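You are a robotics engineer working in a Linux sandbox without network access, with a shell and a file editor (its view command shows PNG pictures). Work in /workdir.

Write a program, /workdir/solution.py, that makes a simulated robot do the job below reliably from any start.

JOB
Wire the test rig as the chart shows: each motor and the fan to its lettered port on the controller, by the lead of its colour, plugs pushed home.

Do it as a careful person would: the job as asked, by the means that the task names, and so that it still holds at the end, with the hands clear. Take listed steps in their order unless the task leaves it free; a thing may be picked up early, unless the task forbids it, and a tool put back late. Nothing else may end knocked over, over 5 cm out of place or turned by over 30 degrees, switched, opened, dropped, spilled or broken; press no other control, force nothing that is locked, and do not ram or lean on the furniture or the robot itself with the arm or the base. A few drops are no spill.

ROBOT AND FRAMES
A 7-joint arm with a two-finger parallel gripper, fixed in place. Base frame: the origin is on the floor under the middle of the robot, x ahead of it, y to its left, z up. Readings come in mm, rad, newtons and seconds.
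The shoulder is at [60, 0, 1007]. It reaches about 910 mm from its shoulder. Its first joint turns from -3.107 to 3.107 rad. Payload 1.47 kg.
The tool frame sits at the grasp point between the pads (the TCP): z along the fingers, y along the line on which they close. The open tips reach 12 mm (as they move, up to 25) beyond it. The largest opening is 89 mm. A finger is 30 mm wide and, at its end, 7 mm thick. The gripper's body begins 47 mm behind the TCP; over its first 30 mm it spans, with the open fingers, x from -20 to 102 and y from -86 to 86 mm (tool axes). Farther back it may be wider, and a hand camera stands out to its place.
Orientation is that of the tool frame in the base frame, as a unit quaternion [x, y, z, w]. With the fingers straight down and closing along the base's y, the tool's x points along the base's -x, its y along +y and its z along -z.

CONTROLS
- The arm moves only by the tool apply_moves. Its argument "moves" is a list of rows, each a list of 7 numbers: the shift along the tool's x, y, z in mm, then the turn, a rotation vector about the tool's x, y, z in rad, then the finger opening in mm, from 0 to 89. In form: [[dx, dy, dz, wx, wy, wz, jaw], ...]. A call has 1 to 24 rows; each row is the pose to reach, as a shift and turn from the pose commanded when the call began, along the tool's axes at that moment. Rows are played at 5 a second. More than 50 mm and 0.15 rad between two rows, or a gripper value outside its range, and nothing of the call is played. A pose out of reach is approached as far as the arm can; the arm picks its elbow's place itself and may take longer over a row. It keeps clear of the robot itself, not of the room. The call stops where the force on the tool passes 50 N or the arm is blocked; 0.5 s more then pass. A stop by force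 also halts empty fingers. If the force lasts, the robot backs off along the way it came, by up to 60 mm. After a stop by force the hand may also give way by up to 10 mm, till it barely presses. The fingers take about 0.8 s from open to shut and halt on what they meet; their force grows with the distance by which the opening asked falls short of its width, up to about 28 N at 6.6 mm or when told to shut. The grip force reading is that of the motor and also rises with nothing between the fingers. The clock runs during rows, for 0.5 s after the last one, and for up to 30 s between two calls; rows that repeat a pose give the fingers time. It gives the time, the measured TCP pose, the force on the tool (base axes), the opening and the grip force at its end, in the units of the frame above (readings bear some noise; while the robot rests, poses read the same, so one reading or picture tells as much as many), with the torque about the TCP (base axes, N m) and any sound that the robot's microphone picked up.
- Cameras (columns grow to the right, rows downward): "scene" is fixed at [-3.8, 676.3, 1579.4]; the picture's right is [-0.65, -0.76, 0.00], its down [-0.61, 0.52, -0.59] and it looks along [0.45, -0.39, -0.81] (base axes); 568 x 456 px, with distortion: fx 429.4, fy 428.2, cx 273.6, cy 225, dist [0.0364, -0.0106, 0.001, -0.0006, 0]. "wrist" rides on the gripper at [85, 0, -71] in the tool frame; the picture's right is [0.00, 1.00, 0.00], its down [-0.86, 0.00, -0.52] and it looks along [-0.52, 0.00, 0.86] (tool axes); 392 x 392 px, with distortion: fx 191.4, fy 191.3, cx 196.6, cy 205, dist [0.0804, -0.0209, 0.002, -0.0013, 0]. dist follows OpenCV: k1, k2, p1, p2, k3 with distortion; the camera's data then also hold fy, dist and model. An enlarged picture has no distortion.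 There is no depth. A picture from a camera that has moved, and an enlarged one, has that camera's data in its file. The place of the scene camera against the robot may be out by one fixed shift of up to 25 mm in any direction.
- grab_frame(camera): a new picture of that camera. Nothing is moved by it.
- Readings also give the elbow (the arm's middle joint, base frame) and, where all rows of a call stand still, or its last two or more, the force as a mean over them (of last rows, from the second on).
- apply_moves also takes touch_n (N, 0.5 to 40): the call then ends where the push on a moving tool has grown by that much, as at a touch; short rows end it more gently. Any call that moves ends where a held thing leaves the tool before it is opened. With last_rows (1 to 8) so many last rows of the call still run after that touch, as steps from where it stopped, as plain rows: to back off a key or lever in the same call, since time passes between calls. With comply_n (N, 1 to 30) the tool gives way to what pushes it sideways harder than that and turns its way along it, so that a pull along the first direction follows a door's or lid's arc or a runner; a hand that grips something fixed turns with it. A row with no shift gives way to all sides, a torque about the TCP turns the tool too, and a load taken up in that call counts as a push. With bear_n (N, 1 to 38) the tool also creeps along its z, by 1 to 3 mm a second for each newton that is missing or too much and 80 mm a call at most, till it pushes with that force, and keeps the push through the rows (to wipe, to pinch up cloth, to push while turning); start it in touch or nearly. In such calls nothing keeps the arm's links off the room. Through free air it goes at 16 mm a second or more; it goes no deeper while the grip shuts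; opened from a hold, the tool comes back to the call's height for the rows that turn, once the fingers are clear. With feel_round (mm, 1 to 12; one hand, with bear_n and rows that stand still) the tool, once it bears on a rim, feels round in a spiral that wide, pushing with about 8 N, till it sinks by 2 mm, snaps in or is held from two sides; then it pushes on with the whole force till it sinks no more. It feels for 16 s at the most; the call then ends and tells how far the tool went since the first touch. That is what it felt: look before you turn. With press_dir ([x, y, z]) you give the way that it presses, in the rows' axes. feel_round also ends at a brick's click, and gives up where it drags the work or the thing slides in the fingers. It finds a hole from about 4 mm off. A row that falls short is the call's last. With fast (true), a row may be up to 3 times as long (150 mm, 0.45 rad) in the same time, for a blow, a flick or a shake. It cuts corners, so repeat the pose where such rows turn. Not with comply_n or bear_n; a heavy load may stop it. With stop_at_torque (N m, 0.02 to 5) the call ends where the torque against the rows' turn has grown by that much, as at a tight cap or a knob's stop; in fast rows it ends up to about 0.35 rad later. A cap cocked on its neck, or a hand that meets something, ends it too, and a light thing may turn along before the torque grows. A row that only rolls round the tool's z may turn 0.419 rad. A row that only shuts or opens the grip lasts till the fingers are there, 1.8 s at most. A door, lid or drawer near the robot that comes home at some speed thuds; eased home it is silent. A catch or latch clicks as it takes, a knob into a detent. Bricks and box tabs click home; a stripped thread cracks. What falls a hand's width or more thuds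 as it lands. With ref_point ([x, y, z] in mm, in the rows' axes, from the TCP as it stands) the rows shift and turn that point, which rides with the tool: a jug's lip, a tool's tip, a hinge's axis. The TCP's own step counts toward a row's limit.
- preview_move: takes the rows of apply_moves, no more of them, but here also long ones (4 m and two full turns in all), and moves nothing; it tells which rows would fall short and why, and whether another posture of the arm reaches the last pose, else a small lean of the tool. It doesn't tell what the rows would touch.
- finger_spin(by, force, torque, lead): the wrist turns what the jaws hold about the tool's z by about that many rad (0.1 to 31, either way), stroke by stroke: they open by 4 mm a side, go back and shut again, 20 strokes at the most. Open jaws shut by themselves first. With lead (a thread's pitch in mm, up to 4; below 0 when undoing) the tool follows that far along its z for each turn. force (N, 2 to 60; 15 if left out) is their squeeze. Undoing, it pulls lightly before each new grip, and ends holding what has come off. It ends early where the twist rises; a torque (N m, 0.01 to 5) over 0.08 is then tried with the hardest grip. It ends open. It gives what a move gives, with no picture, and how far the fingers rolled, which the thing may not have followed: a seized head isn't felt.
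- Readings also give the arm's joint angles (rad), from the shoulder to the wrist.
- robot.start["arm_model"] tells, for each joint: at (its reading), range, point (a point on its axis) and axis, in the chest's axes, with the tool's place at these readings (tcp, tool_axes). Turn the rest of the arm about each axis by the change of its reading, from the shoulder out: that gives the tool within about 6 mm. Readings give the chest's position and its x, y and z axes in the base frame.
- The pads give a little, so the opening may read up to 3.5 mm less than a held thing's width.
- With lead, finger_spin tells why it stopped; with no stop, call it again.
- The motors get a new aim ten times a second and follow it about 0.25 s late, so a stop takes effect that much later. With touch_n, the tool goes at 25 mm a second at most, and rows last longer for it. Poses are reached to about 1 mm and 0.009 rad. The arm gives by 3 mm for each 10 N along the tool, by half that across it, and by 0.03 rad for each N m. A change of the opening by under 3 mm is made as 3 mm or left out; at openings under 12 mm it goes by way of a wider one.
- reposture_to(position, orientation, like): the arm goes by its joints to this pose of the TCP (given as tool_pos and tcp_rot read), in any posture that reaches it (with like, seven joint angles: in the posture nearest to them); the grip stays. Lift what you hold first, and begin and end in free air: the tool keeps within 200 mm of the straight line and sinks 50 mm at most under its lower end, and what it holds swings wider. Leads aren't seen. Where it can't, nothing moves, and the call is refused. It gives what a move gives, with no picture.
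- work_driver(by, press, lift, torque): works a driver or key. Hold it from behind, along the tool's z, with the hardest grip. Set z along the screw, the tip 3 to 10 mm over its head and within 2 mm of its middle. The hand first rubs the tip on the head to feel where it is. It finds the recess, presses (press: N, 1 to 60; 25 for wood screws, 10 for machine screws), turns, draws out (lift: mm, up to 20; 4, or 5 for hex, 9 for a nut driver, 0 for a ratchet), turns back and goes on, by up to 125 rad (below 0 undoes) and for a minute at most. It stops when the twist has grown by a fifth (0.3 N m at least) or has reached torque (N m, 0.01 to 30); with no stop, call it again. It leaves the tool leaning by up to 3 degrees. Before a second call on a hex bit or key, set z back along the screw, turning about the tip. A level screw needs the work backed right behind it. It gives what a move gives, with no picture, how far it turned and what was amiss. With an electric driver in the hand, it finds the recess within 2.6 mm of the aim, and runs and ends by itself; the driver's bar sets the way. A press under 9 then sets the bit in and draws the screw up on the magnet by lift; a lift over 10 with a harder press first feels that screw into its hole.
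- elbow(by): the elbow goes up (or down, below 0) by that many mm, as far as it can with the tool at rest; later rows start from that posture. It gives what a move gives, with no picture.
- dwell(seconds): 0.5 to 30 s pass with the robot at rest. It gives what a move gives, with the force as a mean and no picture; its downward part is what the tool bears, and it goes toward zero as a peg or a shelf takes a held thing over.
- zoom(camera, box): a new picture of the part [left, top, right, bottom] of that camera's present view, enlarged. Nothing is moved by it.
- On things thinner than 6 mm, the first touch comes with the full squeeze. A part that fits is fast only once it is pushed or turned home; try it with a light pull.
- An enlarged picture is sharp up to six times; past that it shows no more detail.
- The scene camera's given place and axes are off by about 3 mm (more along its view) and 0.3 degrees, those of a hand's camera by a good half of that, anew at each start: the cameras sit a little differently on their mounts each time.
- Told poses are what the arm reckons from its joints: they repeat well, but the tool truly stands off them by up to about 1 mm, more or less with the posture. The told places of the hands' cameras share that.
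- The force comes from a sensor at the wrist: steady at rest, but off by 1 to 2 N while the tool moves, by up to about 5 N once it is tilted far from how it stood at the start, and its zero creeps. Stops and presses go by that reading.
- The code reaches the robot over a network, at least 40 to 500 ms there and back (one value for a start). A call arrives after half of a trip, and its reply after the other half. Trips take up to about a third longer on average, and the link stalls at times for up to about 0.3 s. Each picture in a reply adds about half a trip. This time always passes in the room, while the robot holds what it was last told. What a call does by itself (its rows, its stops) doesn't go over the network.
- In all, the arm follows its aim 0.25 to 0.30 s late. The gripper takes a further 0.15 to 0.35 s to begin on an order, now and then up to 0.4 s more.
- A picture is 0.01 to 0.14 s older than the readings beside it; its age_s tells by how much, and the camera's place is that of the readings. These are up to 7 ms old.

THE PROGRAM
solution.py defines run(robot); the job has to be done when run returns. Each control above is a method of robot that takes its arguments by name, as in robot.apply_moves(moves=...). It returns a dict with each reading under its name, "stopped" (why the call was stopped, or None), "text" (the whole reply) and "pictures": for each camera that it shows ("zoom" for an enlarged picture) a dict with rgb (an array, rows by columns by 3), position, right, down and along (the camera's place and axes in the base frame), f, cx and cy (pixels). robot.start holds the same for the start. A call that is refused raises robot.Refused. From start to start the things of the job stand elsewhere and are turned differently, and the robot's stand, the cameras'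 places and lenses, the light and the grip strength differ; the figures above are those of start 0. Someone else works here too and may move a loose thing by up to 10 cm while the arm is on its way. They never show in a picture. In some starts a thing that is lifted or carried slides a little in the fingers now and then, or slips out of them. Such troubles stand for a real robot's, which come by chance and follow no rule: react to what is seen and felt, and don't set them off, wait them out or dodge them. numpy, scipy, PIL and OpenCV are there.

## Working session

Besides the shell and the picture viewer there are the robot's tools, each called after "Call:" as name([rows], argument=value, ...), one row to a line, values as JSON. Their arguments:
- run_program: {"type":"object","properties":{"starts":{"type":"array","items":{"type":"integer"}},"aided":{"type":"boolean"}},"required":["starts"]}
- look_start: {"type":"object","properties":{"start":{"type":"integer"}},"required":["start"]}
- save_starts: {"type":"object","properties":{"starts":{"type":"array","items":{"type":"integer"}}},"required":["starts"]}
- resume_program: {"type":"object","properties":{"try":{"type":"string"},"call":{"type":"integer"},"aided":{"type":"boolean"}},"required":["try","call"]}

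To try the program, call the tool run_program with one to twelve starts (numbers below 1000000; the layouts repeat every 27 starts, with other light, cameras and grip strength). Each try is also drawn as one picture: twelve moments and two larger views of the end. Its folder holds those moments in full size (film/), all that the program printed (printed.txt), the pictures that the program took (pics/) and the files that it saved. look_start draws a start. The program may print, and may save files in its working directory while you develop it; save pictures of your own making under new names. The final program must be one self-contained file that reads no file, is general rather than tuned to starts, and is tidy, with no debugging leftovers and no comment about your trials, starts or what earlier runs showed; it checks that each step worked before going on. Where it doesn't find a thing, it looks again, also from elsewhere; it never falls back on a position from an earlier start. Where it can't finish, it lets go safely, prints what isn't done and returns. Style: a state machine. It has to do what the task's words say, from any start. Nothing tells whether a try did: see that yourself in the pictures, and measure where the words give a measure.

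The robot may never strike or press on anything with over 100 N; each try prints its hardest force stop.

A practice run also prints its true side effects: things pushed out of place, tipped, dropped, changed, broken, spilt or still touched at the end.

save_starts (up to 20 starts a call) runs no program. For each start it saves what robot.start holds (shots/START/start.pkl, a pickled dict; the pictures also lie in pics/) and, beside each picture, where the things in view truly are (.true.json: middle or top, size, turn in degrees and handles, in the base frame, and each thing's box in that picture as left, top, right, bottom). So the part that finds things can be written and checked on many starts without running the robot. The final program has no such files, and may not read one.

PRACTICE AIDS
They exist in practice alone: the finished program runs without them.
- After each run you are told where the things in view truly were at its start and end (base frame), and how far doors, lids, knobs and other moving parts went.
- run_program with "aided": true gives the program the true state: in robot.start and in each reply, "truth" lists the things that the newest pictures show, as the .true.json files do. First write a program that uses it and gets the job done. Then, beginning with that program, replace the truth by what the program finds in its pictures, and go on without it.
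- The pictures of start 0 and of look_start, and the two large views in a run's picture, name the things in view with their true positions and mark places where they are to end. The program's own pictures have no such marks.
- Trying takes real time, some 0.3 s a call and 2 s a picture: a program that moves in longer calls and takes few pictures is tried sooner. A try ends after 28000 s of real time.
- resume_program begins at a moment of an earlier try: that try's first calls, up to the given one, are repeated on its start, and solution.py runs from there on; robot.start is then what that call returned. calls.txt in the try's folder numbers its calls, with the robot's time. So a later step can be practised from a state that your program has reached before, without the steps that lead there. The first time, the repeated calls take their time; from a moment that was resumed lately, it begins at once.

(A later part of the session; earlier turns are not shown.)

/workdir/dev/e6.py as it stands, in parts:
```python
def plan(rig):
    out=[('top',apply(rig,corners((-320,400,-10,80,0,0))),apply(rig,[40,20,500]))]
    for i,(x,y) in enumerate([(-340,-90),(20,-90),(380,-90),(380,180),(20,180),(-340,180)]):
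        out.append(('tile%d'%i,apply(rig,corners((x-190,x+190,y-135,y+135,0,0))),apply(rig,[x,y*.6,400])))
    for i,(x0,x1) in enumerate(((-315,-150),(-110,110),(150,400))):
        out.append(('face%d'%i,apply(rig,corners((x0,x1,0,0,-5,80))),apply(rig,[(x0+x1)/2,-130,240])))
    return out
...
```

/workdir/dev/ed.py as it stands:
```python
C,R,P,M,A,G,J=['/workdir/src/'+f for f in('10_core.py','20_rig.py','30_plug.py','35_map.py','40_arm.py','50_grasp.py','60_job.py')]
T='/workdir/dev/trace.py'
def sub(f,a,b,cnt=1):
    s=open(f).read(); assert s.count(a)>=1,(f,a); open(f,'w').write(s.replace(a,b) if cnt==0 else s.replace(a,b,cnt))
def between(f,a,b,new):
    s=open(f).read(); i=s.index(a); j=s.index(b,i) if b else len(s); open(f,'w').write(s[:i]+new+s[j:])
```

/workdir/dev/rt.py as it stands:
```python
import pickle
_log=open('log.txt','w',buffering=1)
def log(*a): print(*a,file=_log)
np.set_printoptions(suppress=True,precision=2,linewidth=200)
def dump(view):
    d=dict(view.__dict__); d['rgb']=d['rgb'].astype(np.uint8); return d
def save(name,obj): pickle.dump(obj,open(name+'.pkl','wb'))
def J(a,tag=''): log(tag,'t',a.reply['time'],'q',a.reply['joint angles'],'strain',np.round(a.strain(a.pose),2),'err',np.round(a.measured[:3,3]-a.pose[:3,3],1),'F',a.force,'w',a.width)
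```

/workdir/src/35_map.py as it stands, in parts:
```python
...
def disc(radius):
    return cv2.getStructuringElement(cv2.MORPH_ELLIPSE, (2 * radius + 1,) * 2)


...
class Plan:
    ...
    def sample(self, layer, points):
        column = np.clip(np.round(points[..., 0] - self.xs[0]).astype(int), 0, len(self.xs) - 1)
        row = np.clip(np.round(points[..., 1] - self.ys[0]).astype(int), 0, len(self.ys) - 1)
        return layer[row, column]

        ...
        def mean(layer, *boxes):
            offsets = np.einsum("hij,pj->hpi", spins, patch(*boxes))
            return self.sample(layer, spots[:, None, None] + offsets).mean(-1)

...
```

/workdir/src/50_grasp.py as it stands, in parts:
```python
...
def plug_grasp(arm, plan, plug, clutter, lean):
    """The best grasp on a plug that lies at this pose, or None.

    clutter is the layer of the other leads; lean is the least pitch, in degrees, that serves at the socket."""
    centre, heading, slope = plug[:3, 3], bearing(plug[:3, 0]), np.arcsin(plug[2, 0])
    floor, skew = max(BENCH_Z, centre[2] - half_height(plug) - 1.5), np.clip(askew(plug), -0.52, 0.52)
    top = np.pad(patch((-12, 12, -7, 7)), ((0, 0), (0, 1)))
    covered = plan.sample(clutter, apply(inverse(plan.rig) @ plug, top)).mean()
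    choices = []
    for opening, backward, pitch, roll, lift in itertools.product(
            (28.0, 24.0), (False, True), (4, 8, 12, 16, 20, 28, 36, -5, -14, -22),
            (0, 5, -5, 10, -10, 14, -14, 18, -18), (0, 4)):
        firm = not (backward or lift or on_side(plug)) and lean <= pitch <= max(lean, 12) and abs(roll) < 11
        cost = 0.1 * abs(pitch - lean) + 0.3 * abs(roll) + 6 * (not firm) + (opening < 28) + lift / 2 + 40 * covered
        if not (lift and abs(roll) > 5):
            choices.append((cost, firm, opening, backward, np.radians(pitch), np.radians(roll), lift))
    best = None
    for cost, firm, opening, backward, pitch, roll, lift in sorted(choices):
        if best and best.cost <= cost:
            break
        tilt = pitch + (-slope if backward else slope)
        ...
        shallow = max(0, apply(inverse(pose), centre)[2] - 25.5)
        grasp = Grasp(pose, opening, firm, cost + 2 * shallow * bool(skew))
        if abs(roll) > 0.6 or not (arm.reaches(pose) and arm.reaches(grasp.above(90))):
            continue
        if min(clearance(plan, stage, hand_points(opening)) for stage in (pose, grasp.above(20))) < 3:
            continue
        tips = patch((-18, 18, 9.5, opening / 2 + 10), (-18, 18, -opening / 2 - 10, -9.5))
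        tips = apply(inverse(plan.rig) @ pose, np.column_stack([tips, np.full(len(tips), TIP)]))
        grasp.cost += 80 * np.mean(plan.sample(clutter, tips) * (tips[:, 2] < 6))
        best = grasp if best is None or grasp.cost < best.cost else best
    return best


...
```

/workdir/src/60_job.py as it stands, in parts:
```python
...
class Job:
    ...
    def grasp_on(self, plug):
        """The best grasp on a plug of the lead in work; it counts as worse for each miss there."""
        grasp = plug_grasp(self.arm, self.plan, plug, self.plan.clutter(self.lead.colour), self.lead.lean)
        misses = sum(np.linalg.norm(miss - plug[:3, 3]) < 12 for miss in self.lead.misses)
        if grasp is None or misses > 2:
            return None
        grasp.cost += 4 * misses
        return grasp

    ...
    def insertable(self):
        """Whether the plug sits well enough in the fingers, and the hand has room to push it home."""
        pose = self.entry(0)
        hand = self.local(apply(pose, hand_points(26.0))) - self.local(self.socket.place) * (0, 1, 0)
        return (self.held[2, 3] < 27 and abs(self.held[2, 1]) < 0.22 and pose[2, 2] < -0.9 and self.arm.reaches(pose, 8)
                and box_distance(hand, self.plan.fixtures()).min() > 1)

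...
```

```bash
cd /workdir; cat src/10_core.py src/40_arm.py
```

```text
"""Wire the test rig: each motor and the fan to its lettered port, by the lead of its colour.

Lengths are in mm, angles in rad, forces in N. A pose is a 4x4 matrix.
Rig axes: x to the right as seen from the front, y into the rig, z up; the origin is on the
bench under the middle of the controller's front.
Plug axes: x toward the nose, y across the wide side, z up; the origin is the body's middle.
"""
import contextlib
import functools
import itertools
from dataclasses import dataclass, field

import cv2
import numpy as np
from scipy import linalg, ndimage, optimize, stats
from scipy.spatial.transform import Rotation

# Log chroma (red/green, blue/green) of each colour against that of the bench.
CHROMA = {"red": (0.84, 0.21), "green": (-0.9, -0.22), "blue": (-0.55, 0.76),
          "yellow": (0.06, -0.88), "white": (-0.11, 0.25)}
LEAD_LENGTH = {"red": 513, "green": 358, "blue": 358, "yellow": 513, "white": 563}

BENCH_Z = 740.0
SOCKET_HEIGHT = 40.0
PORT_XS = (-80.0, -40.0, 0.0, 40.0, 80.0)
DEVICE_XS = (-275.0, -190.0, 190.0, 275.0, 365.0)
CONTROLLER = (-108, 108, 0, 70, 0, 73)
GAP_X = 134.0
BENCH = (-560, 640, -200, 380)
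UP = np.array([0.0, 0.0, 1.0])

TIP = 24.5
WIDE_OPEN = 89.0
SAFE_HEIGHT, SWING_HEIGHT = 130.0, 240.0
FRONT_LANE, BACK_LANE = -100.0, 135.0
WRIST_LENGTH, WRIST_OFFSET = 247.0, 76.0
MIN_STRETCH, MAX_STRETCH, MAX_TWIST = 152.0, 642.0, 2.9


class Setback(Exception):
    """A step did not work; the hand has to be brought to safety before going on."""


# The ways in which a fit can fail on a picture that does not show what it should.
MISFITS = (ArithmeticError, LookupError, ValueError, cv2.error)


# ---------------------------------------------------------------- geometry

def make_pose(rotation=np.eye(3), position=(0, 0, 0)):
    pose = np.eye(4)
    pose[:3, :3], pose[:3, 3] = rotation, position
    return pose


def turn(vector):
    return Rotation.from_rotvec(vector).as_matrix()


def rotvec(rotation):
    return Rotation.from_matrix(rotation).as_rotvec()


def inverse(pose):
    return make_pose(pose[:3, :3].T, -pose[:3, :3].T @ pose[:3, 3])


def apply(pose, points):
    return np.asarray(points, float) @ pose[:3, :3].T + pose[:3, 3]


def shifted(pose, shift):
    return make_pose(pose[:3, :3], pose[:3, 3] + shift)


def unit(vector):
    vector = np.asarray(vector, float)
    return vector / np.maximum(np.linalg.norm(vector, axis=-1, keepdims=True), 1e-9)


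def wrap(angle):
    return (angle + np.pi) % (2 * np.pi) - np.pi


def bearing(vector):
    return float(np.arctan2(vector[1], vector[0]))


def level(angle):
    return np.array([np.cos(angle), np.sin(angle), 0.0])


def corners(box):
    return np.array(list(itertools.product(box[0:2], box[2:4], box[4:6])), float)


def box_distance(points, boxes):
    """Signed distance of each point from the nearest of the boxes (x0, x1, y0, y1, z0, z1)."""
    boxes = np.asarray(boxes, float)
    points = np.asarray(points, float)[..., None, :]
    gap = np.maximum(boxes[:, 0::2] - points, points - boxes[:, 1::2])
    outside = np.linalg.norm(np.maximum(gap, 0), axis=-1)
    return (outside + np.minimum(gap.max(-1), 0)).min(-1)


def device_boxes(x, fan=False):
    """Base, socket housing and body of a motor or of the fan."""
    boxes = [(x - 29, x + 29, -1, 66, 0, 20), (x - 14, x + 14, 0, 12, 20, 52)]
    if fan:
        return boxes + [(x - 27, x + 27, 12, 48, 20, 80)]
    return boxes + [(x - 21, x + 21, 12, 54, 20, 62), (x - 8, x + 8, 25, 41, 62, 86)]


def rig_boxes():
    boxes = [CONTROLLER, (-130, 130, 24, 46, 0, 5)]
    for x in DEVICE_XS:
        boxes += device_boxes(x, fan=x == DEVICE_XS[-1])
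    return boxes


# ---------------------------------------------------------------- pictures

class View:
    """A picture with the camera that took it."""

    def __init__(self, picture):
        self.rgb = np.asarray(picture["rgb"], np.float32)
        axes = np.column_stack([picture[key] for key in ("right", "down", "along")])
        self.pose = make_pose(Rotation.from_matrix(axes).as_matrix(), picture["position"])
        self.focal = np.array([picture["f"], picture.get("fy", picture["f"])], float)
        self.centre = np.array([picture["cx"], picture["cy"]], float)
        dist = picture.get("dist")
        self.dist = np.zeros(5) if dist is None else np.asarray(dist, float)
        self.shape = self.rgb.shape[:2]
        self.hidden = np.zeros(self.shape, bool)

    @property
    def origin(self):
        return self.pose[:3, 3]

    def project(self, points):
        local = (np.asarray(points, float) - self.origin) @ self.pose[:3, :3]
        flat = local[..., :2] / np.maximum(local[..., 2:], 1.0)
        if self.dist.any():
            k1, k2, p1, p2, k3 = self.dist
            x, y = flat[..., 0], flat[..., 1]
            r2 = np.minimum(x * x + y * y, 2.5)
            gain = 1 + r2 * (k1 + r2 * (k2 + r2 * k3))
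            flat = np.stack([x * gain + 2 * p1 * x * y + p2 * (r2 + 2 * x * x),
                             y * gain + p1 * (r2 + 2 * y * y) + 2 * p2 * x * y], -1)
        return flat * self.focal + self.centre

    def inside(self, pixels, margin=0):
        limit = np.array(self.shape[::-1]) - 1 - margin
        return np.all((pixels >= margin) & (pixels <= limit), -1)

    def outline(self, points):
        """Mask of the convex hull of the points."""
        mask = np.zeros(self.shape, np.uint8)
        pixels = np.clip(self.project(points), -4000, 4000)
        cv2.fillConvexPoly(mask, cv2.convexHull(np.round(pixels * 16).astype(np.int32)), 1, shift=4)
        return mask.astype(bool)

    def outline_boxes(self, pose, boxes):
        return np.any([self.outline(apply(pose, corners(box))) for box in boxes], 0)

    def rectify(self, frame, xs, ys, shadow=False):
        """Colours on the xy plane of a frame (rows follow ys), and where they were in sight."""
        grid = np.stack([*np.meshgrid(xs, ys), np.zeros((len(ys), len(xs)))], -1)
        pixels = self.project(apply(frame, grid)).astype(np.float32)
        colours = cv2.remap(self.rgb, pixels, None, cv2.INTER_LINEAR, borderMode=cv2.BORDER_REPLICATE)
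        hidden = cv2.remap((self.hidden | shadow).astype(np.uint8), pixels, None, cv2.INTER_NEAREST)
        return colours, self.inside(pixels) & (hidden == 0)


def log_colour(rgb):
    """Log chroma (red/green, blue/green) and log brightness."""
    logs = np.log(np.asarray(rgb, np.float32) + 8)
    red, green, blue = logs[..., 0], logs[..., 1], logs[..., 2]
    return np.stack([red - green, blue - green, (red + green + blue) / 3], -1)


def bench_colour(rgb):
    """Log colour of the wooden bench: the middle of the brighter tan pixels."""
    logs = log_colour(rgb).reshape(-1, 3)
    tan = logs[(abs(logs[:, 0] - 0.17) < 0.15) & (abs(logs[:, 1] + 0.38) < 0.18)]
    if len(tan) < 50:
        return np.median(logs, 0)
    return np.median(tan[tan[:, 2] >= np.percentile(tan[:, 2], 40)], 0)


def ramp(value, low, high):
    return np.clip((value - low) / (high - low), 0, 1)


def tint(colour, name):
    """How far log colours, taken against the bench, look like the named one (0 to 1)."""
    if name == "black":
        return ramp(colour[..., 2], -0.55, -0.9) * ramp(np.linalg.norm(colour[..., :2], axis=-1), 0.6, 0.45)
    hue = np.array(CHROMA[name])
    share = colour[..., :2] @ hue / (hue @ hue)
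    stray = abs(colour[..., :2] @ [hue[1], -hue[0]]) / (hue @ hue)
    if name == "white":
        return (ramp(share, 0.3, 0.6) * ramp(share, 2.0, 1.6) * ramp(stray, 0.75, 0.5)
                * ramp(colour[..., 2], -0.45, -0.2))
    lowest = 0.55 if name == "blue" else 0.3
    return ramp(share, lowest, lowest + 0.2) * ramp(stray / np.maximum(share, 0.3), 0.55, 0.35)


# ---------------------------------------------------------------- the arm

def tool_rotation(heading, pitch=0.0, roll=0.0):
    """Fingers down with the camera toward the heading, then tipped forward and rolled."""
    ahead = level(heading)
    upright = np.column_stack([ahead, np.cross(-UP, ahead), -UP])
    return turn(ahead * roll) @ upright @ turn([0, pitch, 0])


def leaning_rotation(heading, lean):
    """Fingers down with the camera toward the heading, then tipped along a level vector."""
    return turn(np.cross(-UP, lean)) @ tool_rotation(heading)


def heading_and_lean(rotation):
    axis = np.cross(-UP, rotation[:, 2])
    angle = np.arctan2(np.linalg.norm(axis), -rotation[2, 2])
    swing = unit(axis) * angle
    return bearing(turn(-swing) @ rotation[:, 0]), np.cross(swing, -UP)


def finger_boxes(opening):
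    """The fingers and their links in tool axes."""
    half = opening / 2
    tip = TIP - 12.5 * ramp(opening, 30, 89) ** 2
    boxes = []
    for inner, outer, length, top, bottom in ((0, 7, 16, -14, 0), (5, 14, 8, -20, -7.5), (0, 18, 14, -46, -38)):
        for side in (-1, 1):
            span = sorted((side * (half + inner), side * (half + outer)))
            boxes.append((-length, length, *span, top, tip + bottom))
    return boxes


class Arm:
    """The robot's controls, with the commanded tool pose kept in step."""

    def __init__(self, robot):
        self.robot = robot
        self.shoulder = np.add(robot.start["chest position"], robot.start["arm_model"]["point"][1])
        self.popped = False
        self.note(robot.start)
        self.pose = self.measured
        self.jaw = WIDE_OPEN
        self.lens = View(robot.start["pictures"]["wrist"])
        self.mounts = [inverse(self.measured) @ self.lens.pose]
        self.lens_error = np.zeros(3)

    def note(self, reply):
        self.reply = reply
        self.measured = make_pose(Rotation.from_quat(reply["tcp_rot"]).as_matrix(), reply["tool_pos"])
        self.force = np.array(reply["ft_force"], float)
        self.width = reply["gripper_width"]
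        self.popped |= "pop" in reply["text"]
        return reply

    @property
    def mount(self):
        """Pose of the wrist camera in tool axes, as a mean over all readings."""
        mean = np.mean(self.mounts, 0)
        return make_pose(Rotation.from_matrix(mean[:3, :3]).as_matrix(), mean[:3, 3] - self.lens_error)

    def azimuth(self, point):
        return bearing(point - self.shoulder)

    def strain(self, pose):
        """Shoulder-to-wrist distance at a tool pose, and the turn of the last joint."""
        along = pose[:3, 2]
        back = self.shoulder - (pose[:3, 3] - WRIST_LENGTH * along)
        across = back - (back @ along) * along
        stretch = np.hypot(back @ along, np.linalg.norm(across) - WRIST_OFFSET)
        return stretch, np.arctan2(across @ pose[:3, 1], -across @ pose[:3, 0])

    def excess(self, pose, spare=0.0):
        """How far a pose is out of reach."""
        stretch, twist = self.strain(pose)
        return max(0, MIN_STRETCH + spare - stretch, stretch - MAX_STRETCH + spare, 200 * (abs(twist) - MAX_TWIST))

    def reaches(self, pose, spare=0.0):
        return self.excess(pose, spare) == 0

    def stance(self, position, heading):
        """The most upright pose that reaches the position, or else the one that comes nearest."""
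        outward = level(self.azimuth(position))
        poses = (make_pose(leaning_rotation(heading, outward * np.radians(lean)), position)
                 for lean in sorted(range(-30, 73, 3), key=abs))
        return min(poses, key=lambda pose: self.excess(pose, 15))

    def path(self, waypoints, step, split=1):
        """Poses through the waypoints, split to a row; the hand never turns through the last joint's stop."""
        poses = [self.pose]
        for end in waypoints:
            states = []
            for pose in (poses[-1], end):
                heading, lean = heading_and_lean(pose[:3, :3])
                azimuth = self.azimuth(pose[:3, 3])
                states.append(np.r_[pose[:3, 3], lean, azimuth + wrap(heading - azimuth)])
            change = states[1] - states[0]
            if np.linalg.norm(rotvec(poses[-1][:3, :3].T @ end[:3, :3])) < 0.3:
                change[6] = wrap(change[6])
            rows = max(np.linalg.norm(change[:3]) / step, (np.linalg.norm(change[3:6]) + abs(change[6])) / 0.12)
            for state in np.linspace(states[0], states[0] + change, int(np.ceil(rows * split - 1e-6)) + 1)[1:]:
                poses.append(make_pose(leaning_rotation(state[6], state[3:6]), state[:3]))
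        return poses

    def play(self, poses, touch=None):
        """Play the poses as the rows of one call; tells whether the touch came."""
        steps = [inverse(self.pose) @ pose for pose in poses]
        rows = [[*map(float, step[:3, 3]), *map(float, rotvec(step[:3, :3])), float(self.jaw)] for step in steps]
        reply = self.note(self.robot.apply_moves(moves=rows, **({} if touch is None else {"touch_n": touch})))
        if not reply["stopped"] and "out of reach" not in reply["text"]:
            self.pose = poses[-1]
            return False
        self.pose = self.measured
        if touch is None or "as much as was asked" not in reply["text"]:
            raise Setback(reply["stopped"] or "a pose was out of reach")
        return True

    def move(self, *waypoints, step=45.0, jaw=None, touch=None):
        """Go through the waypoints. With touch, tells whether something was met on the way."""
        if jaw is not None:
            self.jaw = jaw
        poses = self.path(waypoints, step)[1:] or [self.pose]
        return any(self.play(poses[first:first + 24], touch) for first in range(0, len(poses), 24))

    def glide(self, *waypoints):
        """Go through the waypoints so smoothly that a hanging lead does not swing."""
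        poses = self.path(waypoints, 45.0, 50)
        times = np.arange(1, 25) / 24
        shares = times - np.sin(2 * np.pi * times) / (2 * np.pi)
        legs = int(np.ceil(len(poses) / 600))
        for leg in range(legs):
            self.play([poses[round((leg + share) / legs * (len(poses) - 1))] for share in shares])

    def shift(self, vector, **options):
        return self.move(shifted(self.pose, vector), **options)

    def raised(self, pose, height):
        """The pose lifted to a height over the bench, leaning more where it has to."""
        lifted = shifted(pose, UP * max(0, BENCH_Z + height - pose[2, 3]))
        return lifted if self.reaches(lifted) else self.stance(lifted[:3, 3], heading_and_lean(pose[:3, :3])[0])

    def travel(self, pose, **options):
        """Go to the pose by way of a safe height."""
        height = max(SAFE_HEIGHT, self.pose[2, 3] - BENCH_Z, pose[2, 3] - BENCH_Z)
        self.move(self.raised(self.pose, SAFE_HEIGHT), self.raised(pose, min(height, 250)), pose, **options)

    def rise(self, height):
        """Go up to a height over the bench, or as far as the arm will go."""
        if self.pose[2, 3] < BENCH_Z + height - 5:
            with contextlib.suppress(Setback):
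                self.move(self.raised(self.pose, height))

    def swing(self, pose):
        """Take the empty hand to a high pose by the joints, which brings them back from near their stops."""
        self.rise(SWING_HEIGHT)
        like = [self.azimuth(pose[:3, 3]), 0.0, 0.0, 1.8, 0.0, 1.3, float(self.strain(pose)[1])]
        try:
            self.note(self.robot.reposture_to(
                position=pose[:3, 3].tolist(), like=like,
                orientation=Rotation.from_matrix(pose[:3, :3]).as_quat().tolist()))
        except self.robot.Refused:
            self.travel(pose)
        self.pose = self.measured
        if self.reply["stopped"]:
            raise Setback(self.reply["stopped"])

    def feel_in(self, direction):
        """Press along the direction, feeling round for a hole."""
        self.note(self.robot.apply_moves(moves=[[0.0] * 6 + [self.jaw]] * 4, bear_n=18, feel_round=4,
                                         press_dir=(direction @ self.pose[:3, :3]).tolist()))
        self.pose = self.measured

    def picture(self, reply, name):
        view = View(reply["pictures"][name])
        self.mounts.append(inverse(self.measured) @ view.pose)
        view.pose = shifted(view.pose, -self.measured[:3, :3] @ self.lens_error)
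        self.pose = view.pose @ inverse(self.mount)
        padded = [np.add(box, (-3, 3, -2, 3, 0, 3)) for box in finger_boxes(self.width)]
        view.hidden = view.outline_boxes(self.pose, padded + [(-30, 36, -70, 70, -80, -38)])
        return view

    def glance(self):
        """The wrist camera's whole picture."""
        return self.picture(self.robot.grab_frame(camera="wrist"), "wrist")

    def look(self, points):
        """An enlarged wrist picture that shows all the points."""
        self.lens.pose = self.pose @ self.mount
        size = np.array(self.lens.shape[::-1])
        pixels = self.lens.project(points)
        span = int(np.clip(np.ptp(pixels, axis=0).max() / 2, size.min() / 12 + 1, size.min() / 2))
        middle = (pixels.min(0) + pixels.max(0)) / 2
        column, row = np.clip(middle, span, size - span).astype(int).tolist()
        box = [column - span, row - span, column + span, row + span]
        return self.picture(self.robot.zoom(camera="wrist", box=box), "zoom")

    def viewpoint(self, points, eye):
        """The easiest tool pose that shows the points, past the fingers, from near the eye."""
        mount = self.mount
        azimuth = self.azimuth(eye)
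        now = wrap(heading_and_lean(self.pose[:3, :3])[0] - self.azimuth(self.pose[:3, 3]))
        stances = np.radians(list(itertools.product(range(-150, 151, 15), range(-16, 41, 4), range(-12, 13, 12))))
        effort = abs(stances - (now, 0, 0)) @ (0.1, 0.3, 1.0) + abs(stances[:, 0]) * 0.05
        rotations = [tool_rotation(azimuth + turned, pitch, roll) for turned, pitch, roll in stances[np.argsort(effort)]]
        for pull, rise in ((0, 0), (0, 40), (40, 0), (-40, 0), (40, 40), (80, 0), (-40, 60), (80, 60), (130, 0),
                           (130, 60), (-80, 100), (190, 0), (190, 60), (260, 30)):
            origin = eye - pull * level(azimuth) + rise * UP
            for rotation in rotations:
                right, down, along = ((points - origin) @ rotation @ mount[:3, :3]).T
                pose = make_pose(rotation, origin - rotation @ mount[:3, 3])
                if (np.all((down > -1.02 * along) & (down < 0.12 * along) & (abs(right) < 0.98 * along))
                        and pose[2, 3] > BENCH_Z + SAFE_HEIGHT and self.reaches(pose, 20)):
                    return pose
        raise Setback("no place to look from")
```

```bash
cd /workdir; rm -rf /tmp/src_v31; cp -r src /tmp/src_v31; cat > /tmp/e.py <<'E'
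exec(open('dev/ed.py').read())
sub(G,'''    choices = []
''','''    bodies = cv2.morphologyEx(clutter, cv2.MORPH_OPEN, disc(4))
    choices = []
''')
sub(G,'''lean <= pitch <= max(lean, 12) and abs(roll) < 11''','''lean <= pitch <= max(lean, 12) and abs(roll) < 6''')
sub(G,'''        grasp.cost += 80 * np.mean(plan.sample(clutter, tips) * (tips[:, 2] < 6))
''','''        grasp.cost += 80 * np.mean(plan.sample(clutter, tips) * (tips[:, 2] < 6) + plan.sample(bodies, tips) * (tips[:, 2] < 13))
''')
sub(J,'''abs(self.held[2, 1]) < 0.22''','''abs(self.held[2, 1]) < 0.14''')
sub(J,'''plug[:3, 3]) < 12 for miss''','''plug[:3, 3]) < 20 for miss''')
E
python3 /tmp/e.py; grep -n "80 \* np.mean" src/50_grasp.py; python3 dev/plans.py 031_start77:2,13; cat dev/build.sh; cat dev/t_edge.py | head -40
```

```text
102:        grasp.cost += 80 * np.mean(plan.sample(clutter, tips) * (tips[:, 2] < 6) + plan.sample(bodies, tips) * (tips[:, 2] < 13))
#!/bin/bash
cd /workdir; cat src/*.py > solution.py
for f in "$@"; do echo >> solution.py; cat $f >> solution.py; done
python3 -c "import ast;ast.parse(open('/workdir/solution.py').read())"
exec(open('/workdir/dev/fits.py').read().split("if __name__")[0])
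def guesses_for(plug,doubt):
    lifts=(0,8,18) if doubt>5 else (0,)
    guesses=[]
    for rolls, handicap in (((0, 90), 0), ((30, -30, 60, -60), 0.1)):
        for lift, roll in itertools.product(lifts[:2 if handicap else 3], np.radians(rolls)):
            guess = plug @ make_pose(turn([roll, 0, 0]))
            guesses.append((shifted(guess, UP * (lift + half_height(guess) - half_height(plug))), handicap + lift / 200))
    return guesses
def one(a):
    run,n=a; d=LF(run,n)
    if d['screens'] or len(d['parts'])==1: return None
    v=d['view']; mask=np.unpackbits(d['mask'])[:v.shape[0]*v.shape[1]].reshape(v.shape)
    o=Outline(v,d['parts'],mask=mask); ms=[]; f=o.fit_plug
    o.fit_plug=lambda *a:(ms.append(f(*a)),ms[-1])[1]
    t=time.time(); p=o.find_plug(guesses_for(d['guess'],d['args'][0]),*d['args']); t=time.time()-t
    m=[r[1] for r in ms if r[0] is p]
    rl=lambda p:(np.degrees(np.arctan2(p[2,1],p[2,2]))+90)%180-90
    s='%s %d old %.2f r%.0f new %s t%.1f'%(run[4:],n,d['seen'],rl(d['pose']),'None' if p is None else '%.2f r%.0f z%.1f'%(m[0],rl(p),p[2,3]-740),t)
    changed=(p is None)!=(d['seen']<=.63) or p is not None and abs((rl(p)-rl(d['pose'])+90)%180-90)>8
    return s,changed,txt(draw(v,d['pose'] if p is None else p,d['parts']),s) if changed or p is None else None
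if __name__=='__main__':
    import multiprocessing as mp,re
    jobs=[]
    for f in sorted(sum((glob.glob('/workdir/runs/%s*/log.txt'%r) for r in sys.argv[1:]),[])):
        for n,m in re.findall(r'fit(\d+) look ([\d.]+)',open(f).read()):
            if float(m)<.8: jobs.append((f.split('/')[-2],int(n)))
    print(len(jobs))
    with mp.Pool(os.cpu_count()) as P: R=[r for r in P.map(one,jobs) if r]
    for s,c,im in R:
        if im is not None: print(s)
    ims=[im for s,c,im in R if im is not None]
    cv2.imwrite('/workdir/v/a.png',cv2.resize(grid(ims[:30],6),None,fx=.7,fy=.7,interpolation=cv2.INTER_AREA))
```

View /workdir/v/a.png

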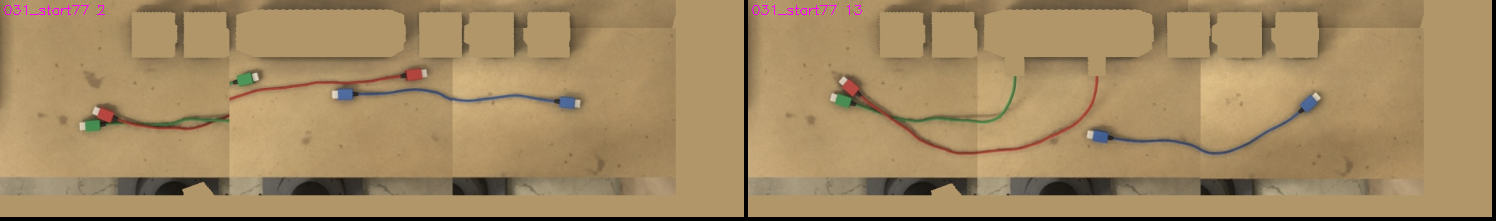

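```bash
cd /workdir; cat > /tmp/e.py <<'E'
exec(open('dev/ed.py').read())
sub(G,'''        grasp.cost += 80 * np.mean(plan.sample(clutter, tips) * (tips[:, 2] < 6) + plan.sample(bodies, tips) * (tips[:, 2] < 13))
''','''        for layer, height in ((clutter, 6), (bodies, 13)):
            grasp.cost += 80 * np.mean(plan.sample(layer, tips) * (tips[:, 2] < height))
''')
E
python3 /tmp/e.py; dev/build.sh dev/rt.py dev/trace.py
```

```text
(no output)
```

Call:
run_program(starts=[60,61,62,63,64,66,67,68,69,70,73,77])

```text
start 60: the program ran to its end; ended at 1857 s after 1075 calls; force stops 0; side effects: none; picture: runs/032_start60/film.png
truly, at the start (base frame, mm): red lead middle [259.0, -318.0, 742.0]; red plug middle [458.0, -159.0, 746.0], turned -58.0 degrees; red plug middle [79.0, -500.0, 746.0], turned 136.0 degrees; green lead middle [349.0, -191.0, 743.0]; green plug middle [490.0, -79.0, 746.0], turned -52.0 degrees; green plug middle [209.0, -302.0, 746.0], turned 128.0 degrees; blue lead middle [72.0, -457.0, 743.0]; blue plug middle [228.0, -369.0, 746.0], turned -63.0 degrees; blue plug middle [-81.0, -549.0, 746.0], turned 120.0 degrees; yellow lead middle [326.0, -517.0, 743.0]; yellow plug middle [479.0, -317.0, 746.0], turned -46.0 degrees; yellow plug middle [185.0, -727.0, 746.0], turned 142.0 degrees; white lead middle [435.0, -393.0, 742.0]; white plug middle [610.0, -171.0, 746.0], turned -37.0 degrees; white plug middle [250.0, -606.0, 746.0], turned 137.0 degrees; wiring chart middle [561.0, -626.0, 873.0], turned -129.0 degrees
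truly, at the end (base frame, mm): red lead middle [275.0, -225.0, 755.0]; red plug middle [236.0, -412.0, 780.0], turned -137.0 degrees; red plug middle [458.0, -189.0, 780.0], turned -135.0 degrees; green lead middle [280.0, -248.0, 784.0]; green plug middle [398.0, -249.0, 780.0], turned -134.0 degrees; green plug middle [319.0, -327.0, 781.0], turned -134.0 degrees; blue lead middle [156.0, -394.0, 789.0]; blue plug middle [129.0, -518.0, 780.0], turned -134.0 degrees; blue plug middle [187.0, -371.0, 756.0], turned 92.0 degrees; yellow lead middle [98.0, -401.0, 755.0]; yellow plug middle [69.0, -578.0, 780.0], turned -135.0 degrees; yellow plug middle [292.0, -356.0, 780.0], turned -133.0 degrees; white lead middle [59.0, -429.0, 754.0]; white plug middle [6.0, -642.0, 780.0], turned -135.0 degrees; white plug middle [264.0, -384.0, 780.0], turned -135.0 degrees
Not done: the blue lead

start 61: the program ran to its end; ended at 844 s after 475 calls; force stops 0; side effects: none; picture: runs/032_start61/film.png
truly, at the start (base frame, mm): red lead middle [475.0, -91.0, 742.0]; red plug middle [487.0, 165.0, 746.0], turned -3.0 degrees; red plug middle [463.0, -347.0, 746.0], turned 177.0 degrees; green lead middle [402.0, 9.0, 743.0]; green plug middle [395.0, 188.0, 746.0], turned 2.0 degrees; green plug middle [409.0, -170.0, 746.0], turned -178.0 degrees; blue lead middle [388.0, -334.0, 743.0]; blue plug middle [354.0, -158.0, 746.0], turned 11.0 degrees; blue plug middle [423.0, -510.0, 746.0], turned -169.0 degrees; yellow lead middle [625.0, -198.0, 743.0]; yellow plug middle [627.0, 58.0, 746.0], turned 0.0 degrees; yellow plug middle [623.0, -455.0, 746.0], turned 180.0 degrees; white lead middle [693.0, -171.0, 742.0]; white plug middle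 [703.0, 111.0, 746.0], turned -2.0 degrees; white plug middle [682.0, -453.0, 746.0], turned 178.0 degrees
truly, at the end (base frame, mm): red lead middle [414.0, -88.0, 754.0]; red plug middle [508.0, 90.0, 780.0], turned -89.0 degrees; red plug middle [508.0, -225.0, 780.0], turned -90.0 degrees; green lead middle [417.0, -51.0, 764.0]; green plug middle [508.0, 5.0, 780.0], turned -90.0 degrees; green plug middle [508.0, -105.0, 780.0], turned -90.0 degrees; blue lead middle [422.0, -300.0, 760.0]; blue plug middle [508.0, -264.0, 780.0], turned -91.0 degrees; blue plug middle [508.0, -375.0, 780.0], turned -91.0 degrees; yellow lead middle [403.0, -294.0, 755.0]; yellow plug middle [508.0, -145.0, 780.0], turned -89.0 degrees; yellow plug middle [508.0, -459.0, 780.0], turned -91.0 degrees; white lead middle [403.0, -355.0, 754.0]; white plug middle [508.0, -185.0, 780.0], turned -90.0 degrees; white plug middle [509.0, -550.0, 780.0], turned -90.0 degrees

start 62: the program ran to its end; ended at 741 s after 508 calls; force stops 0; side effects: none; picture: runs/032_start62/film.png
truly, at the start (base frame, mm): red lead middle [451.0, 274.0, 742.0]; red plug middle [290.0, 474.0, 746.0], turned 39.0 degrees; red plug middle [613.0, 75.0, 746.0], turned -141.0 degrees; green lead middle [280.0, 318.0, 743.0]; green plug middle [169.0, 459.0, 746.0], turned 38.0 degrees; green plug middle [389.0, 177.0, 746.0], turned -142.0 degrees; blue lead middle [582.0, 10.0, 743.0]; blue plug middle [447.0, 128.0, 746.0], turned 49.0 degrees; blue plug middle [717.0, -107.0, 746.0], turned -131.0 degrees; yellow lead middle [659.0, 316.0, 743.0]; yellow plug middle [466.0, 485.0, 746.0], turned 49.0 degrees; yellow plug middle [852.0, 147.0, 746.0], turned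 -131.0 degrees; white lead middle [611.0, 456.0, 742.0]; white plug middle [396.0, 638.0, 746.0], turned 50.0 degrees; white plug middle [827.0, 275.0, 746.0], turned -130.0 degrees
truly, at the end (base frame, mm): red lead middle [341.0, 304.0, 754.0]; red plug middle [518.0, 271.0, 780.0], turned -45.0 degrees; red plug middle [295.0, 494.0, 780.0], turned -45.0 degrees; green lead middle [332.0, 330.0, 760.0]; green plug middle [355.0, 433.0, 779.0], turned -45.0 degrees; green plug middle [433.0, 355.0, 780.0], turned -45.0 degrees; blue lead middle [523.0, 135.0, 762.0]; blue plug middle [547.0, 242.0, 780.0], turned -45.0 degrees; blue plug middle [624.0, 164.0, 781.0], turned -45.0 degrees; yellow lead middle [494.0, 146.0, 757.0]; yellow plug middle [462.0, 327.0, 780.0], turned -45.0 degrees; yellow plug middle [684.0, 105.0, 780.0], turned -45.0 degrees; white lead middle [534.0, 104.0, 757.0]; white plug middle [490.0, 299.0, 780.0], turned -45.0 degrees; white plug middle [748.0, 41.0, 781.0], turned -45.0 degrees

start 63: the program ran to its end; ended at 669 s after 477 calls; force stops 0; side effects: none; picture: runs/032_start63/film.png
truly, at the start (base frame, mm): red lead middle [381.0, 286.0, 742.0]; red plug middle [214.0, 481.0, 746.0], turned 40.0 degrees; red plug middle [547.0, 91.0, 746.0], turned -140.0 degrees; green lead middle [198.0, 331.0, 743.0]; green plug middle [76.0, 462.0, 746.0], turned 43.0 degrees; green plug middle [320.0, 200.0, 746.0], turned -137.0 degrees; blue lead middle [642.0, 52.0, 743.0]; blue plug middle [505.0, 167.0, 746.0], turned 50.0 degrees; blue plug middle [780.0, -62.0, 746.0], turned -130.0 degrees; yellow lead middle [641.0, 307.0, 743.0]; yellow plug middle [501.0, 521.0, 746.0], turned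 32.0 degrees; yellow plug middle [787.0, 96.0, 746.0], turned -145.0 degrees; white lead middle [564.0, 423.0, 742.0]; white plug middle [390.0, 645.0, 746.0], turned 38.0 degrees; white plug middle [738.0, 201.0, 746.0], turned -142.0 degrees
truly, at the end (base frame, mm): red lead middle [296.0, 272.0, 753.0]; green lead middle [296.0, 295.0, 762.0]; green plug middle [398.0, 320.0, 780.0], turned -45.0 degrees; blue lead middle [488.0, 99.0, 762.0]; blue plug middle [511.0, 207.0, 780.0], turned -45.0 degrees; blue plug middle [589.0, 129.0, 780.0], turned -45.0 degrees; yellow lead middle [463.0, 103.0, 756.0]; yellow plug middle [648.0, 69.0, 780.0], turned -47.0 degrees; yellow plug middle [426.0, 292.0, 780.0], turned -45.0 degrees; white lead middle [504.0, 52.0, 756.0]; white plug middle [713.0, 6.0, 780.0], turned -45.0 degrees; white plug middle [455.0, 264.0, 780.0], turned -45.0 degrees

start 64: the program ran to its end; ended at 934 s after 550 calls; force stops 0; side effects: none; picture: runs/032_start64/film.png
truly, at the start (base frame, mm): red lead middle [564.0, -81.0, 742.0]; red plug middle [567.0, 174.0, 746.0], turned 2.0 degrees; red plug middle [567.0, -337.0, 746.0], turned 180.0 degrees; green lead middle [550.0, 139.0, 744.0]; green plug middle [494.0, 309.0, 746.0], turned 15.0 degrees; green plug middle [606.0, -30.0, 746.0], turned -164.0 degrees; blue lead middle [524.0, -341.0, 743.0]; blue plug middle [508.0, -163.0, 746.0], turned 5.0 degrees; blue plug middle [541.0, -519.0, 746.0], turned -175.0 degrees; yellow lead middle [738.0, -38.0, 743.0]; yellow plug middle [756.0, 218.0, 746.0], turned -4.0 degrees; yellow plug middle [720.0, -294.0, 746.0], turned 176.0 degrees; white lead middle [777.0, -164.0, 742.0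]; white plug middle [777.0, 118.0, 746.0], turned 0.0 degrees; white plug middle [776.0, -446.0, 746.0], turned 180.0 degrees
truly, at the end (base frame, mm): red lead middle [522.0, 6.0, 754.0]; red plug middle [608.0, 190.0, 780.0], turned -89.0 degrees; red plug middle [608.0, -125.0, 781.0], turned -90.0 degrees; green lead middle [515.0, 49.0, 762.0]; green plug middle [608.0, -5.0, 780.0], turned -90.0 degrees; green plug middle [608.0, 105.0, 781.0], turned -90.0 degrees; blue lead middle [518.0, -207.0, 760.0]; blue plug middle [608.0, -164.0, 780.0], turned -91.0 degrees; blue plug middle [608.0, -275.0, 780.0], turned -90.0 degrees; yellow lead middle [503.0, -194.0, 755.0]; yellow plug middle [608.0, -45.0, 780.0], turned -89.0 degrees; yellow plug middle [608.0, -360.0, 780.0], turned -91.0 degrees; white lead middle [501.0, -257.0, 754.0]; white plug middle [608.0, -85.0, 780.0], turned -89.0 degrees; white plug middle [609.0, -450.0, 780.0], turned -90.0 degrees

start 66: the program ran to its end; ended at 784 s after 436 calls; force stops 0; side effects: none; picture: runs/032_start66/film.png
truly, at the start (base frame, mm): red lead middle [542.0, 35.0, 742.0]; red plug middle [575.0, 290.0, 746.0], turned -7.0 degrees; red plug middle [515.0, -219.0, 746.0], turned 180.0 degrees; green lead middle [537.0, 76.0, 744.0]; green plug middle [479.0, 245.0, 746.0], turned 17.0 degrees; green plug middle [587.0, -96.0, 746.0], turned -171.0 degrees; blue lead middle [477.0, -281.0, 743.0]; blue plug middle [456.0, -103.0, 746.0], turned 7.0 degrees; blue plug middle [500.0, -458.0, 746.0], turned -173.0 degrees; yellow lead middle [774.0, -158.0, 743.0]; yellow plug middle [721.0, 88.0, 746.0], turned 4.0 degrees; yellow plug middle [813.0, -403.0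, 746.0], turned 176.0 degrees; white lead middle [745.0, 21.0, 742.0]; white plug middle [703.0, 300.0, 746.0], turned 8.0 degrees; white plug middle [771.0, -260.0, 746.0], turned -179.0 degrees
truly, at the end (base frame, mm): red lead middle [506.0, 29.0, 755.0]; red plug middle [608.0, 190.0, 780.0], turned -90.0 degrees; red plug middle [608.0, -125.0, 780.0], turned -89.0 degrees; green lead middle [515.0, 47.0, 761.0]; green plug middle [608.0, -5.0, 780.0], turned -90.0 degrees; green plug middle [608.0, 105.0, 780.0], turned -90.0 degrees; blue lead middle [529.0, -186.0, 766.0]; blue plug middle [608.0, -165.0, 780.0], turned -90.0 degrees; blue plug middle [608.0, -275.0, 780.0], turned -90.0 degrees; yellow lead middle [503.0, -196.0, 755.0]; yellow plug middle [608.0, -45.0, 780.0], turned -90.0 degrees; yellow plug middle [608.0, -360.0, 780.0], turned -90.0 degrees; white lead middle [502.0, -254.0, 755.0]; white plug middle [608.0, -85.0, 780.0], turned -89.0 degrees; white plug middle [609.0, -450.0, 780.0], turned -89.0 degrees

start 67: the program ran to its end; ended at 698 s after 461 calls; force stops 0; side effects: none; picture: runs/032_start67/film.png
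truly, at the start (base frame, mm): red lead middle [386.0, 242.0, 743.0]; red plug middle [198.0, 416.0, 746.0], turned 47.0 degrees; red plug middle [600.0, 112.0, 746.0], turned -100.0 degrees; green lead middle [306.0, 369.0, 743.0]; green plug middle [179.0, 495.0, 746.0], turned 45.0 degrees; green plug middle [433.0, 243.0, 746.0], turned -135.0 degrees; blue lead middle [586.0, 60.0, 743.0]; blue plug middle [478.0, 202.0, 746.0], turned 39.0 degrees; blue plug middle [697.0, -81.0, 746.0], turned -138.0 degrees; yellow lead middle [519.0, 383.0, 743.0]; yellow plug middle [343.0, 570.0, 746.0], turned 43.0 degrees; yellow plug middle [695.0, 197.0, 746.0], turned -137.0 degrees; white lead middle [573.0, 413.0, 742.0]; white plug middle [386.0, 625.0, 746.0], turned 41.0 degrees; white plug middle [758.0, 201.0, 746.0], turned -139.0 degrees; folded green t-shirt middle [-13.0, 751.0, 771.0], turned -44.0 degrees
truly, at the end (base frame, mm): red lead middle [260.0, 307.0, 754.0]; red plug middle [225.0, 493.0, 780.0], turned -44.0 degrees; red plug middle [448.0, 271.0, 780.0], turned -45.0 degrees; green lead middle [260.0, 328.0, 761.0]; green plug middle [363.0, 355.0, 780.0], turned -44.0 degrees; green plug middle [285.0, 434.0, 780.0], turned -45.0 degrees; blue lead middle [453.0, 134.0, 761.0]; blue plug middle [476.0, 243.0, 780.0], turned -46.0 degrees; blue plug middle [554.0, 165.0, 780.0], turned -45.0 degrees; yellow lead middle [429.0, 138.0, 757.0]; yellow plug middle [391.0, 327.0, 780.0], turned -45.0 degrees; yellow plug middle [614.0, 105.0, 780.0], turned -45.0 degrees; white lead middle [462.0, 102.0, 758.0]; white plug middle [420.0, 299.0, 780.0], turned -45.0 degrees; white plug middle [678.0, 41.0, 780.0], turned -45.0 degrees

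start 68: the program ran to its end; ended at 818 s after 457 calls; force stops 0; side effects: none; picture: runs/032_start68/film.png
truly, at the start (base frame, mm): red lead middle [474.0, 9.0, 742.0]; red plug middle [480.0, 266.0, 746.0], turned -1.0 degrees; red plug middle [469.0, -247.0, 746.0], turned 179.0 degrees; green lead middle [447.0, 168.0, 743.0]; green plug middle [486.0, 343.0, 746.0], turned -13.0 degrees; green plug middle [407.0, -7.0, 746.0], turned 167.0 degrees; blue lead middle [442.0, -198.0, 743.0]; blue plug middle [453.0, -19.0, 746.0], turned -3.0 degrees; blue plug middle [432.0, -376.0, 746.0], turned 177.0 degrees; yellow lead middle [705.0, 10.0, 743.0]; yellow plug middle [748.0, 262.0, 746.0], turned -9.0 degrees; yellow plug middle [670.0, -244.0, 746.0], turned 174.0 degrees; white lead middle [702.0, -15.0, 742.0]; white plug middle [665.0, 264.0, 746.0], turned 9.0 degrees; white plug middle [737.0, -294.0, 746.0], turned -178.0 degrees
truly, at the end (base frame, mm): red lead middle [452.0, 82.0, 753.0]; red plug middle [558.0, 240.0, 780.0], turned -89.0 degrees; red plug middle [558.0, -75.0, 780.0], turned -90.0 degrees; green lead middle [468.0, 98.0, 763.0]; green plug middle [558.0, 155.0, 780.0], turned -90.0 degrees; green plug middle [558.0, 45.0, 780.0], turned -90.0 degrees; blue lead middle [465.0, -174.0, 762.0]; blue plug middle [558.0, -115.0, 780.0], turned -90.0 degrees; blue plug middle [558.0, -225.0, 780.0], turned -90.0 degrees; yellow lead middle [450.0, -153.0, 756.0]; yellow plug middle [558.0, 4.0, 780.0], turned -89.0 degrees; yellow plug middle [558.0, -310.0, 780.0], turned -90.0 degrees; white lead middle [444.0, -217.0, 756.0]; white plug middle [558.0, -400.0, 780.0], turned -90.0 degrees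; white plug middle [558.0, -35.0, 780.0], turned -90.0 degrees

start 69: the program ran to its end; ended at 835 s after 507 calls; force stops 0; side effects: none; picture: runs/032_start69/film.png
truly, at the start (base frame, mm): red lead middle [342.0, 261.0, 743.0]; red plug middle [161.0, 443.0, 746.0], turned 44.0 degrees; red plug middle [531.0, 88.0, 746.0], turned -128.0 degrees; green lead middle [182.0, 384.0, 743.0]; green plug middle [65.0, 520.0, 746.0], turned 41.0 degrees; green plug middle [298.0, 248.0, 746.0], turned -139.0 degrees; blue lead middle [562.0, 47.0, 743.0]; blue plug middle [723.0, -33.0, 746.0], turned -116.0 degrees; yellow lead middle [553.0, 413.0, 743.0]; yellow plug middle [395.0, 615.0, 746.0], turned 42.0 degrees; yellow plug middle [700.0, 203.0, 746.0], turned -146.0 degrees; white lead middle [554.0, 469.0, 742.0]; white plug middle [366.0, 679.0, 746.0], turned 42.0 degrees; white plug middle [742.0, 258.0, 746.0], turned -138.0 degrees
truly, at the end (base frame, mm): red lead middle [271.0, 302.0, 754.0]; red plug middle [225.0, 493.0, 780.0], turned -44.0 degrees; red plug middle [448.0, 270.0, 780.0], turned -44.0 degrees; green lead middle [261.0, 330.0, 763.0]; green plug middle [285.0, 433.0, 780.0], turned -45.0 degrees; green plug middle [363.0, 355.0, 780.0], turned -44.0 degrees; blue lead middle [437.0, 166.0, 763.0]; blue plug middle [476.0, 242.0, 780.0], turned -46.0 degrees; blue plug middle [553.0, 165.0, 780.0], turned -45.0 degrees; yellow lead middle [432.0, 136.0, 755.0]; yellow plug middle [614.0, 104.0, 780.0], turned -45.0 degrees; yellow plug middle [391.0, 327.0, 780.0], turned -44.0 degrees; white lead middle [468.0, 90.0, 755.0]; white plug middle [678.0, 41.0, 780.0], turned -45.0 degrees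; white plug middle [420.0, 299.0, 780.0], turned -45.0 degrees

start 70: the program ran to its end; ended at 839 s after 576 calls; force stops 0; side effects: none; picture: runs/032_start70/film.png
truly, at the start (base frame, mm): red lead middle [430.0, -90.0, 742.0]; red plug middle [453.0, 165.0, 746.0], turned -5.0 degrees; red plug middle [406.0, -346.0, 746.0], turned 175.0 degrees; green lead middle [410.0, 73.0, 743.0]; green plug middle [413.0, 252.0, 746.0], turned -1.0 degrees; green plug middle [406.0, -106.0, 746.0], turned 179.0 degrees; blue lead middle [321.0, -349.0, 743.0]; blue plug middle [343.0, -171.0, 746.0], turned -7.0 degrees; blue plug middle [300.0, -527.0, 746.0], turned 173.0 degrees; yellow lead middle [580.0, -183.0, 743.0]; yellow plug middle [597.0, 73.0, 746.0], turned -4.0 degrees; yellow plug middle [563.0, -439.0, 746.0], turned 176.0 degrees; white lead middle [657.0, -251.0, 742.0]; white plug middle [639.0, 30.0, 746.0], turned 4.0 degrees; white plug middle [675.0, -532.0, 746.0], turned -176.0 degrees
truly, at the end (base frame, mm): red lead middle [415.0, -68.0, 784.0]; red plug middle [458.0, 90.0, 780.0], turned -90.0 degrees; red plug middle [458.0, -225.0, 780.0], turned 91.0 degrees; green lead middle [366.0, -53.0, 761.0]; green plug middle [458.0, -105.0, 780.0], turned -89.0 degrees; green plug middle [458.0, 5.0, 780.0], turned -90.0 degrees; blue lead middle [370.0, -293.0, 793.0]; blue plug middle [458.0, -265.0, 780.0], turned -89.0 degrees; blue plug middle [456.0, -374.0, 780.0], turned -92.0 degrees; yellow lead middle [354.0, -299.0, 754.0]; yellow plug middle [458.0, -145.0, 781.0], turned -89.0 degrees; yellow plug middle [458.0, -460.0, 780.0], turned -90.0 degrees; white lead middle [353.0, -354.0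, 754.0]; white plug middle [457.0, -184.0, 781.0], turned -93.0 degrees; white plug middle [458.0, -550.0, 780.0], turned -90.0 degrees

start 73: the program ran to its end; ended at 696 s after 435 calls; force stops 0; side effects: none; picture: runs/032_start73/film.png
truly, at the start (base frame, mm): red lead middle [590.0, 38.0, 742.0]; red plug middle [623.0, 292.0, 746.0], turned -7.0 degrees; red plug middle [557.0, -217.0, 746.0], turned 173.0 degrees; green lead middle [478.0, 154.0, 743.0]; green plug middle [491.0, 332.0, 746.0], turned -4.0 degrees; green plug middle [464.0, -25.0, 746.0], turned 176.0 degrees; blue lead middle [508.0, -306.0, 743.0]; blue plug middle [474.0, -131.0, 746.0], turned 11.0 degrees; blue plug middle [544.0, -482.0, 746.0], turned -169.0 degrees; yellow lead middle [764.0, -138.0, 743.0]; yellow plug middle [720.0, 114.0, 746.0], turned 10.0 degrees; yellow plug middle [809.0, -391.0, 746.0], turned -170.0 degrees; white lead middle [765.0, 19.0, 742.0]; white plug middle [706.0, 294.0, 746.0], turned 12.0 degrees; white plug middle [824.0, -257.0, 746.0], turned -168.0 degrees
truly, at the end (base frame, mm): red lead middle [503.0, 34.0, 755.0]; red plug middle [608.0, -125.0, 780.0], turned -90.0 degrees; red plug middle [608.0, 190.0, 780.0], turned -90.0 degrees; green lead middle [517.0, 48.0, 763.0]; green plug middle [608.0, 105.0, 781.0], turned -90.0 degrees; green plug middle [608.0, -5.0, 780.0], turned -89.0 degrees; blue lead middle [515.0, -224.0, 762.0]; blue plug middle [608.0, -165.0, 780.0], turned -90.0 degrees; blue plug middle [608.0, -275.0, 781.0], turned -90.0 degrees; yellow lead middle [504.0, -196.0, 757.0]; yellow plug middle [608.0, -45.0, 780.0], turned -90.0 degrees; yellow plug middle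 [608.0, -360.0, 780.0], turned -90.0 degrees; white lead middle [502.0, -255.0, 756.0]; white plug middle [608.0, -85.0, 780.0], turned -90.0 degrees; white plug middle [609.0, -450.0, 780.0], turned -90.0 degrees

start 77: the program ran to its end; ended at 1216 s after 612 calls; force stops 0; side effects: none; picture: runs/032_start77/film.png
truly, at the start (base frame, mm): red lead middle [307.0, 341.0, 743.0]; red plug middle [108.0, 503.0, 746.0], turned 50.0 degrees; red plug middle [508.0, 182.0, 746.0], turned -128.0 degrees; green lead middle [158.0, 459.0, 743.0]; green plug middle [4.0, 550.0, 746.0], turned 59.0 degrees; green plug middle [312.0, 367.0, 746.0], turned -121.0 degrees; blue lead middle [533.0, 109.0, 743.0]; blue plug middle [408.0, 237.0, 746.0], turned 46.0 degrees; blue plug middle [652.0, -25.0, 746.0], turned -141.0 degrees; yellow lead middle [539.0, 398.0, 743.0]; yellow plug middle [346.0, 567.0, 746.0], turned 49.0 degrees; yellow plug middle [732.0, 229.0, 746.0], turned -131.0 degrees; white lead middle [603.0, 407.0, 744.0]; white plug middle [424.0, 623.0, 747.0], turned 47.0 degrees; white plug middle [786.0, 194.0, 746.0], turned -139.0 degrees
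truly, at the end (base frame, mm): red lead middle [261.0, 307.0, 755.0]; red plug middle [447.0, 271.0, 780.0], turned -45.0 degrees; red plug middle [225.0, 493.0, 780.0], turned -44.0 degrees; green lead middle [263.0, 330.0, 759.0]; green plug middle [285.0, 433.0, 780.0], turned -45.0 degrees; green plug middle [363.0, 355.0, 780.0], turned -45.0 degrees; blue lead middle [454.0, 138.0, 759.0]; blue plug middle [554.0, 165.0, 780.0], turned -45.0 degrees; blue plug middle [476.0, 242.0, 780.0], turned -45.0 degrees; yellow lead middle [423.0, 144.0, 757.0]; yellow plug middle [391.0, 327.0, 780.0], turned -44.0 degrees; yellow plug middle [614.0, 105.0, 780.0], turned -46.0 degrees; white lead middle [477.0, 118.0, 761.0]; white plug middle [678.0, 41.0, 780.0], turned 136.0 degrees; white plug middle [420.0, 299.0, 780.0], turned -45.0 degrees
```

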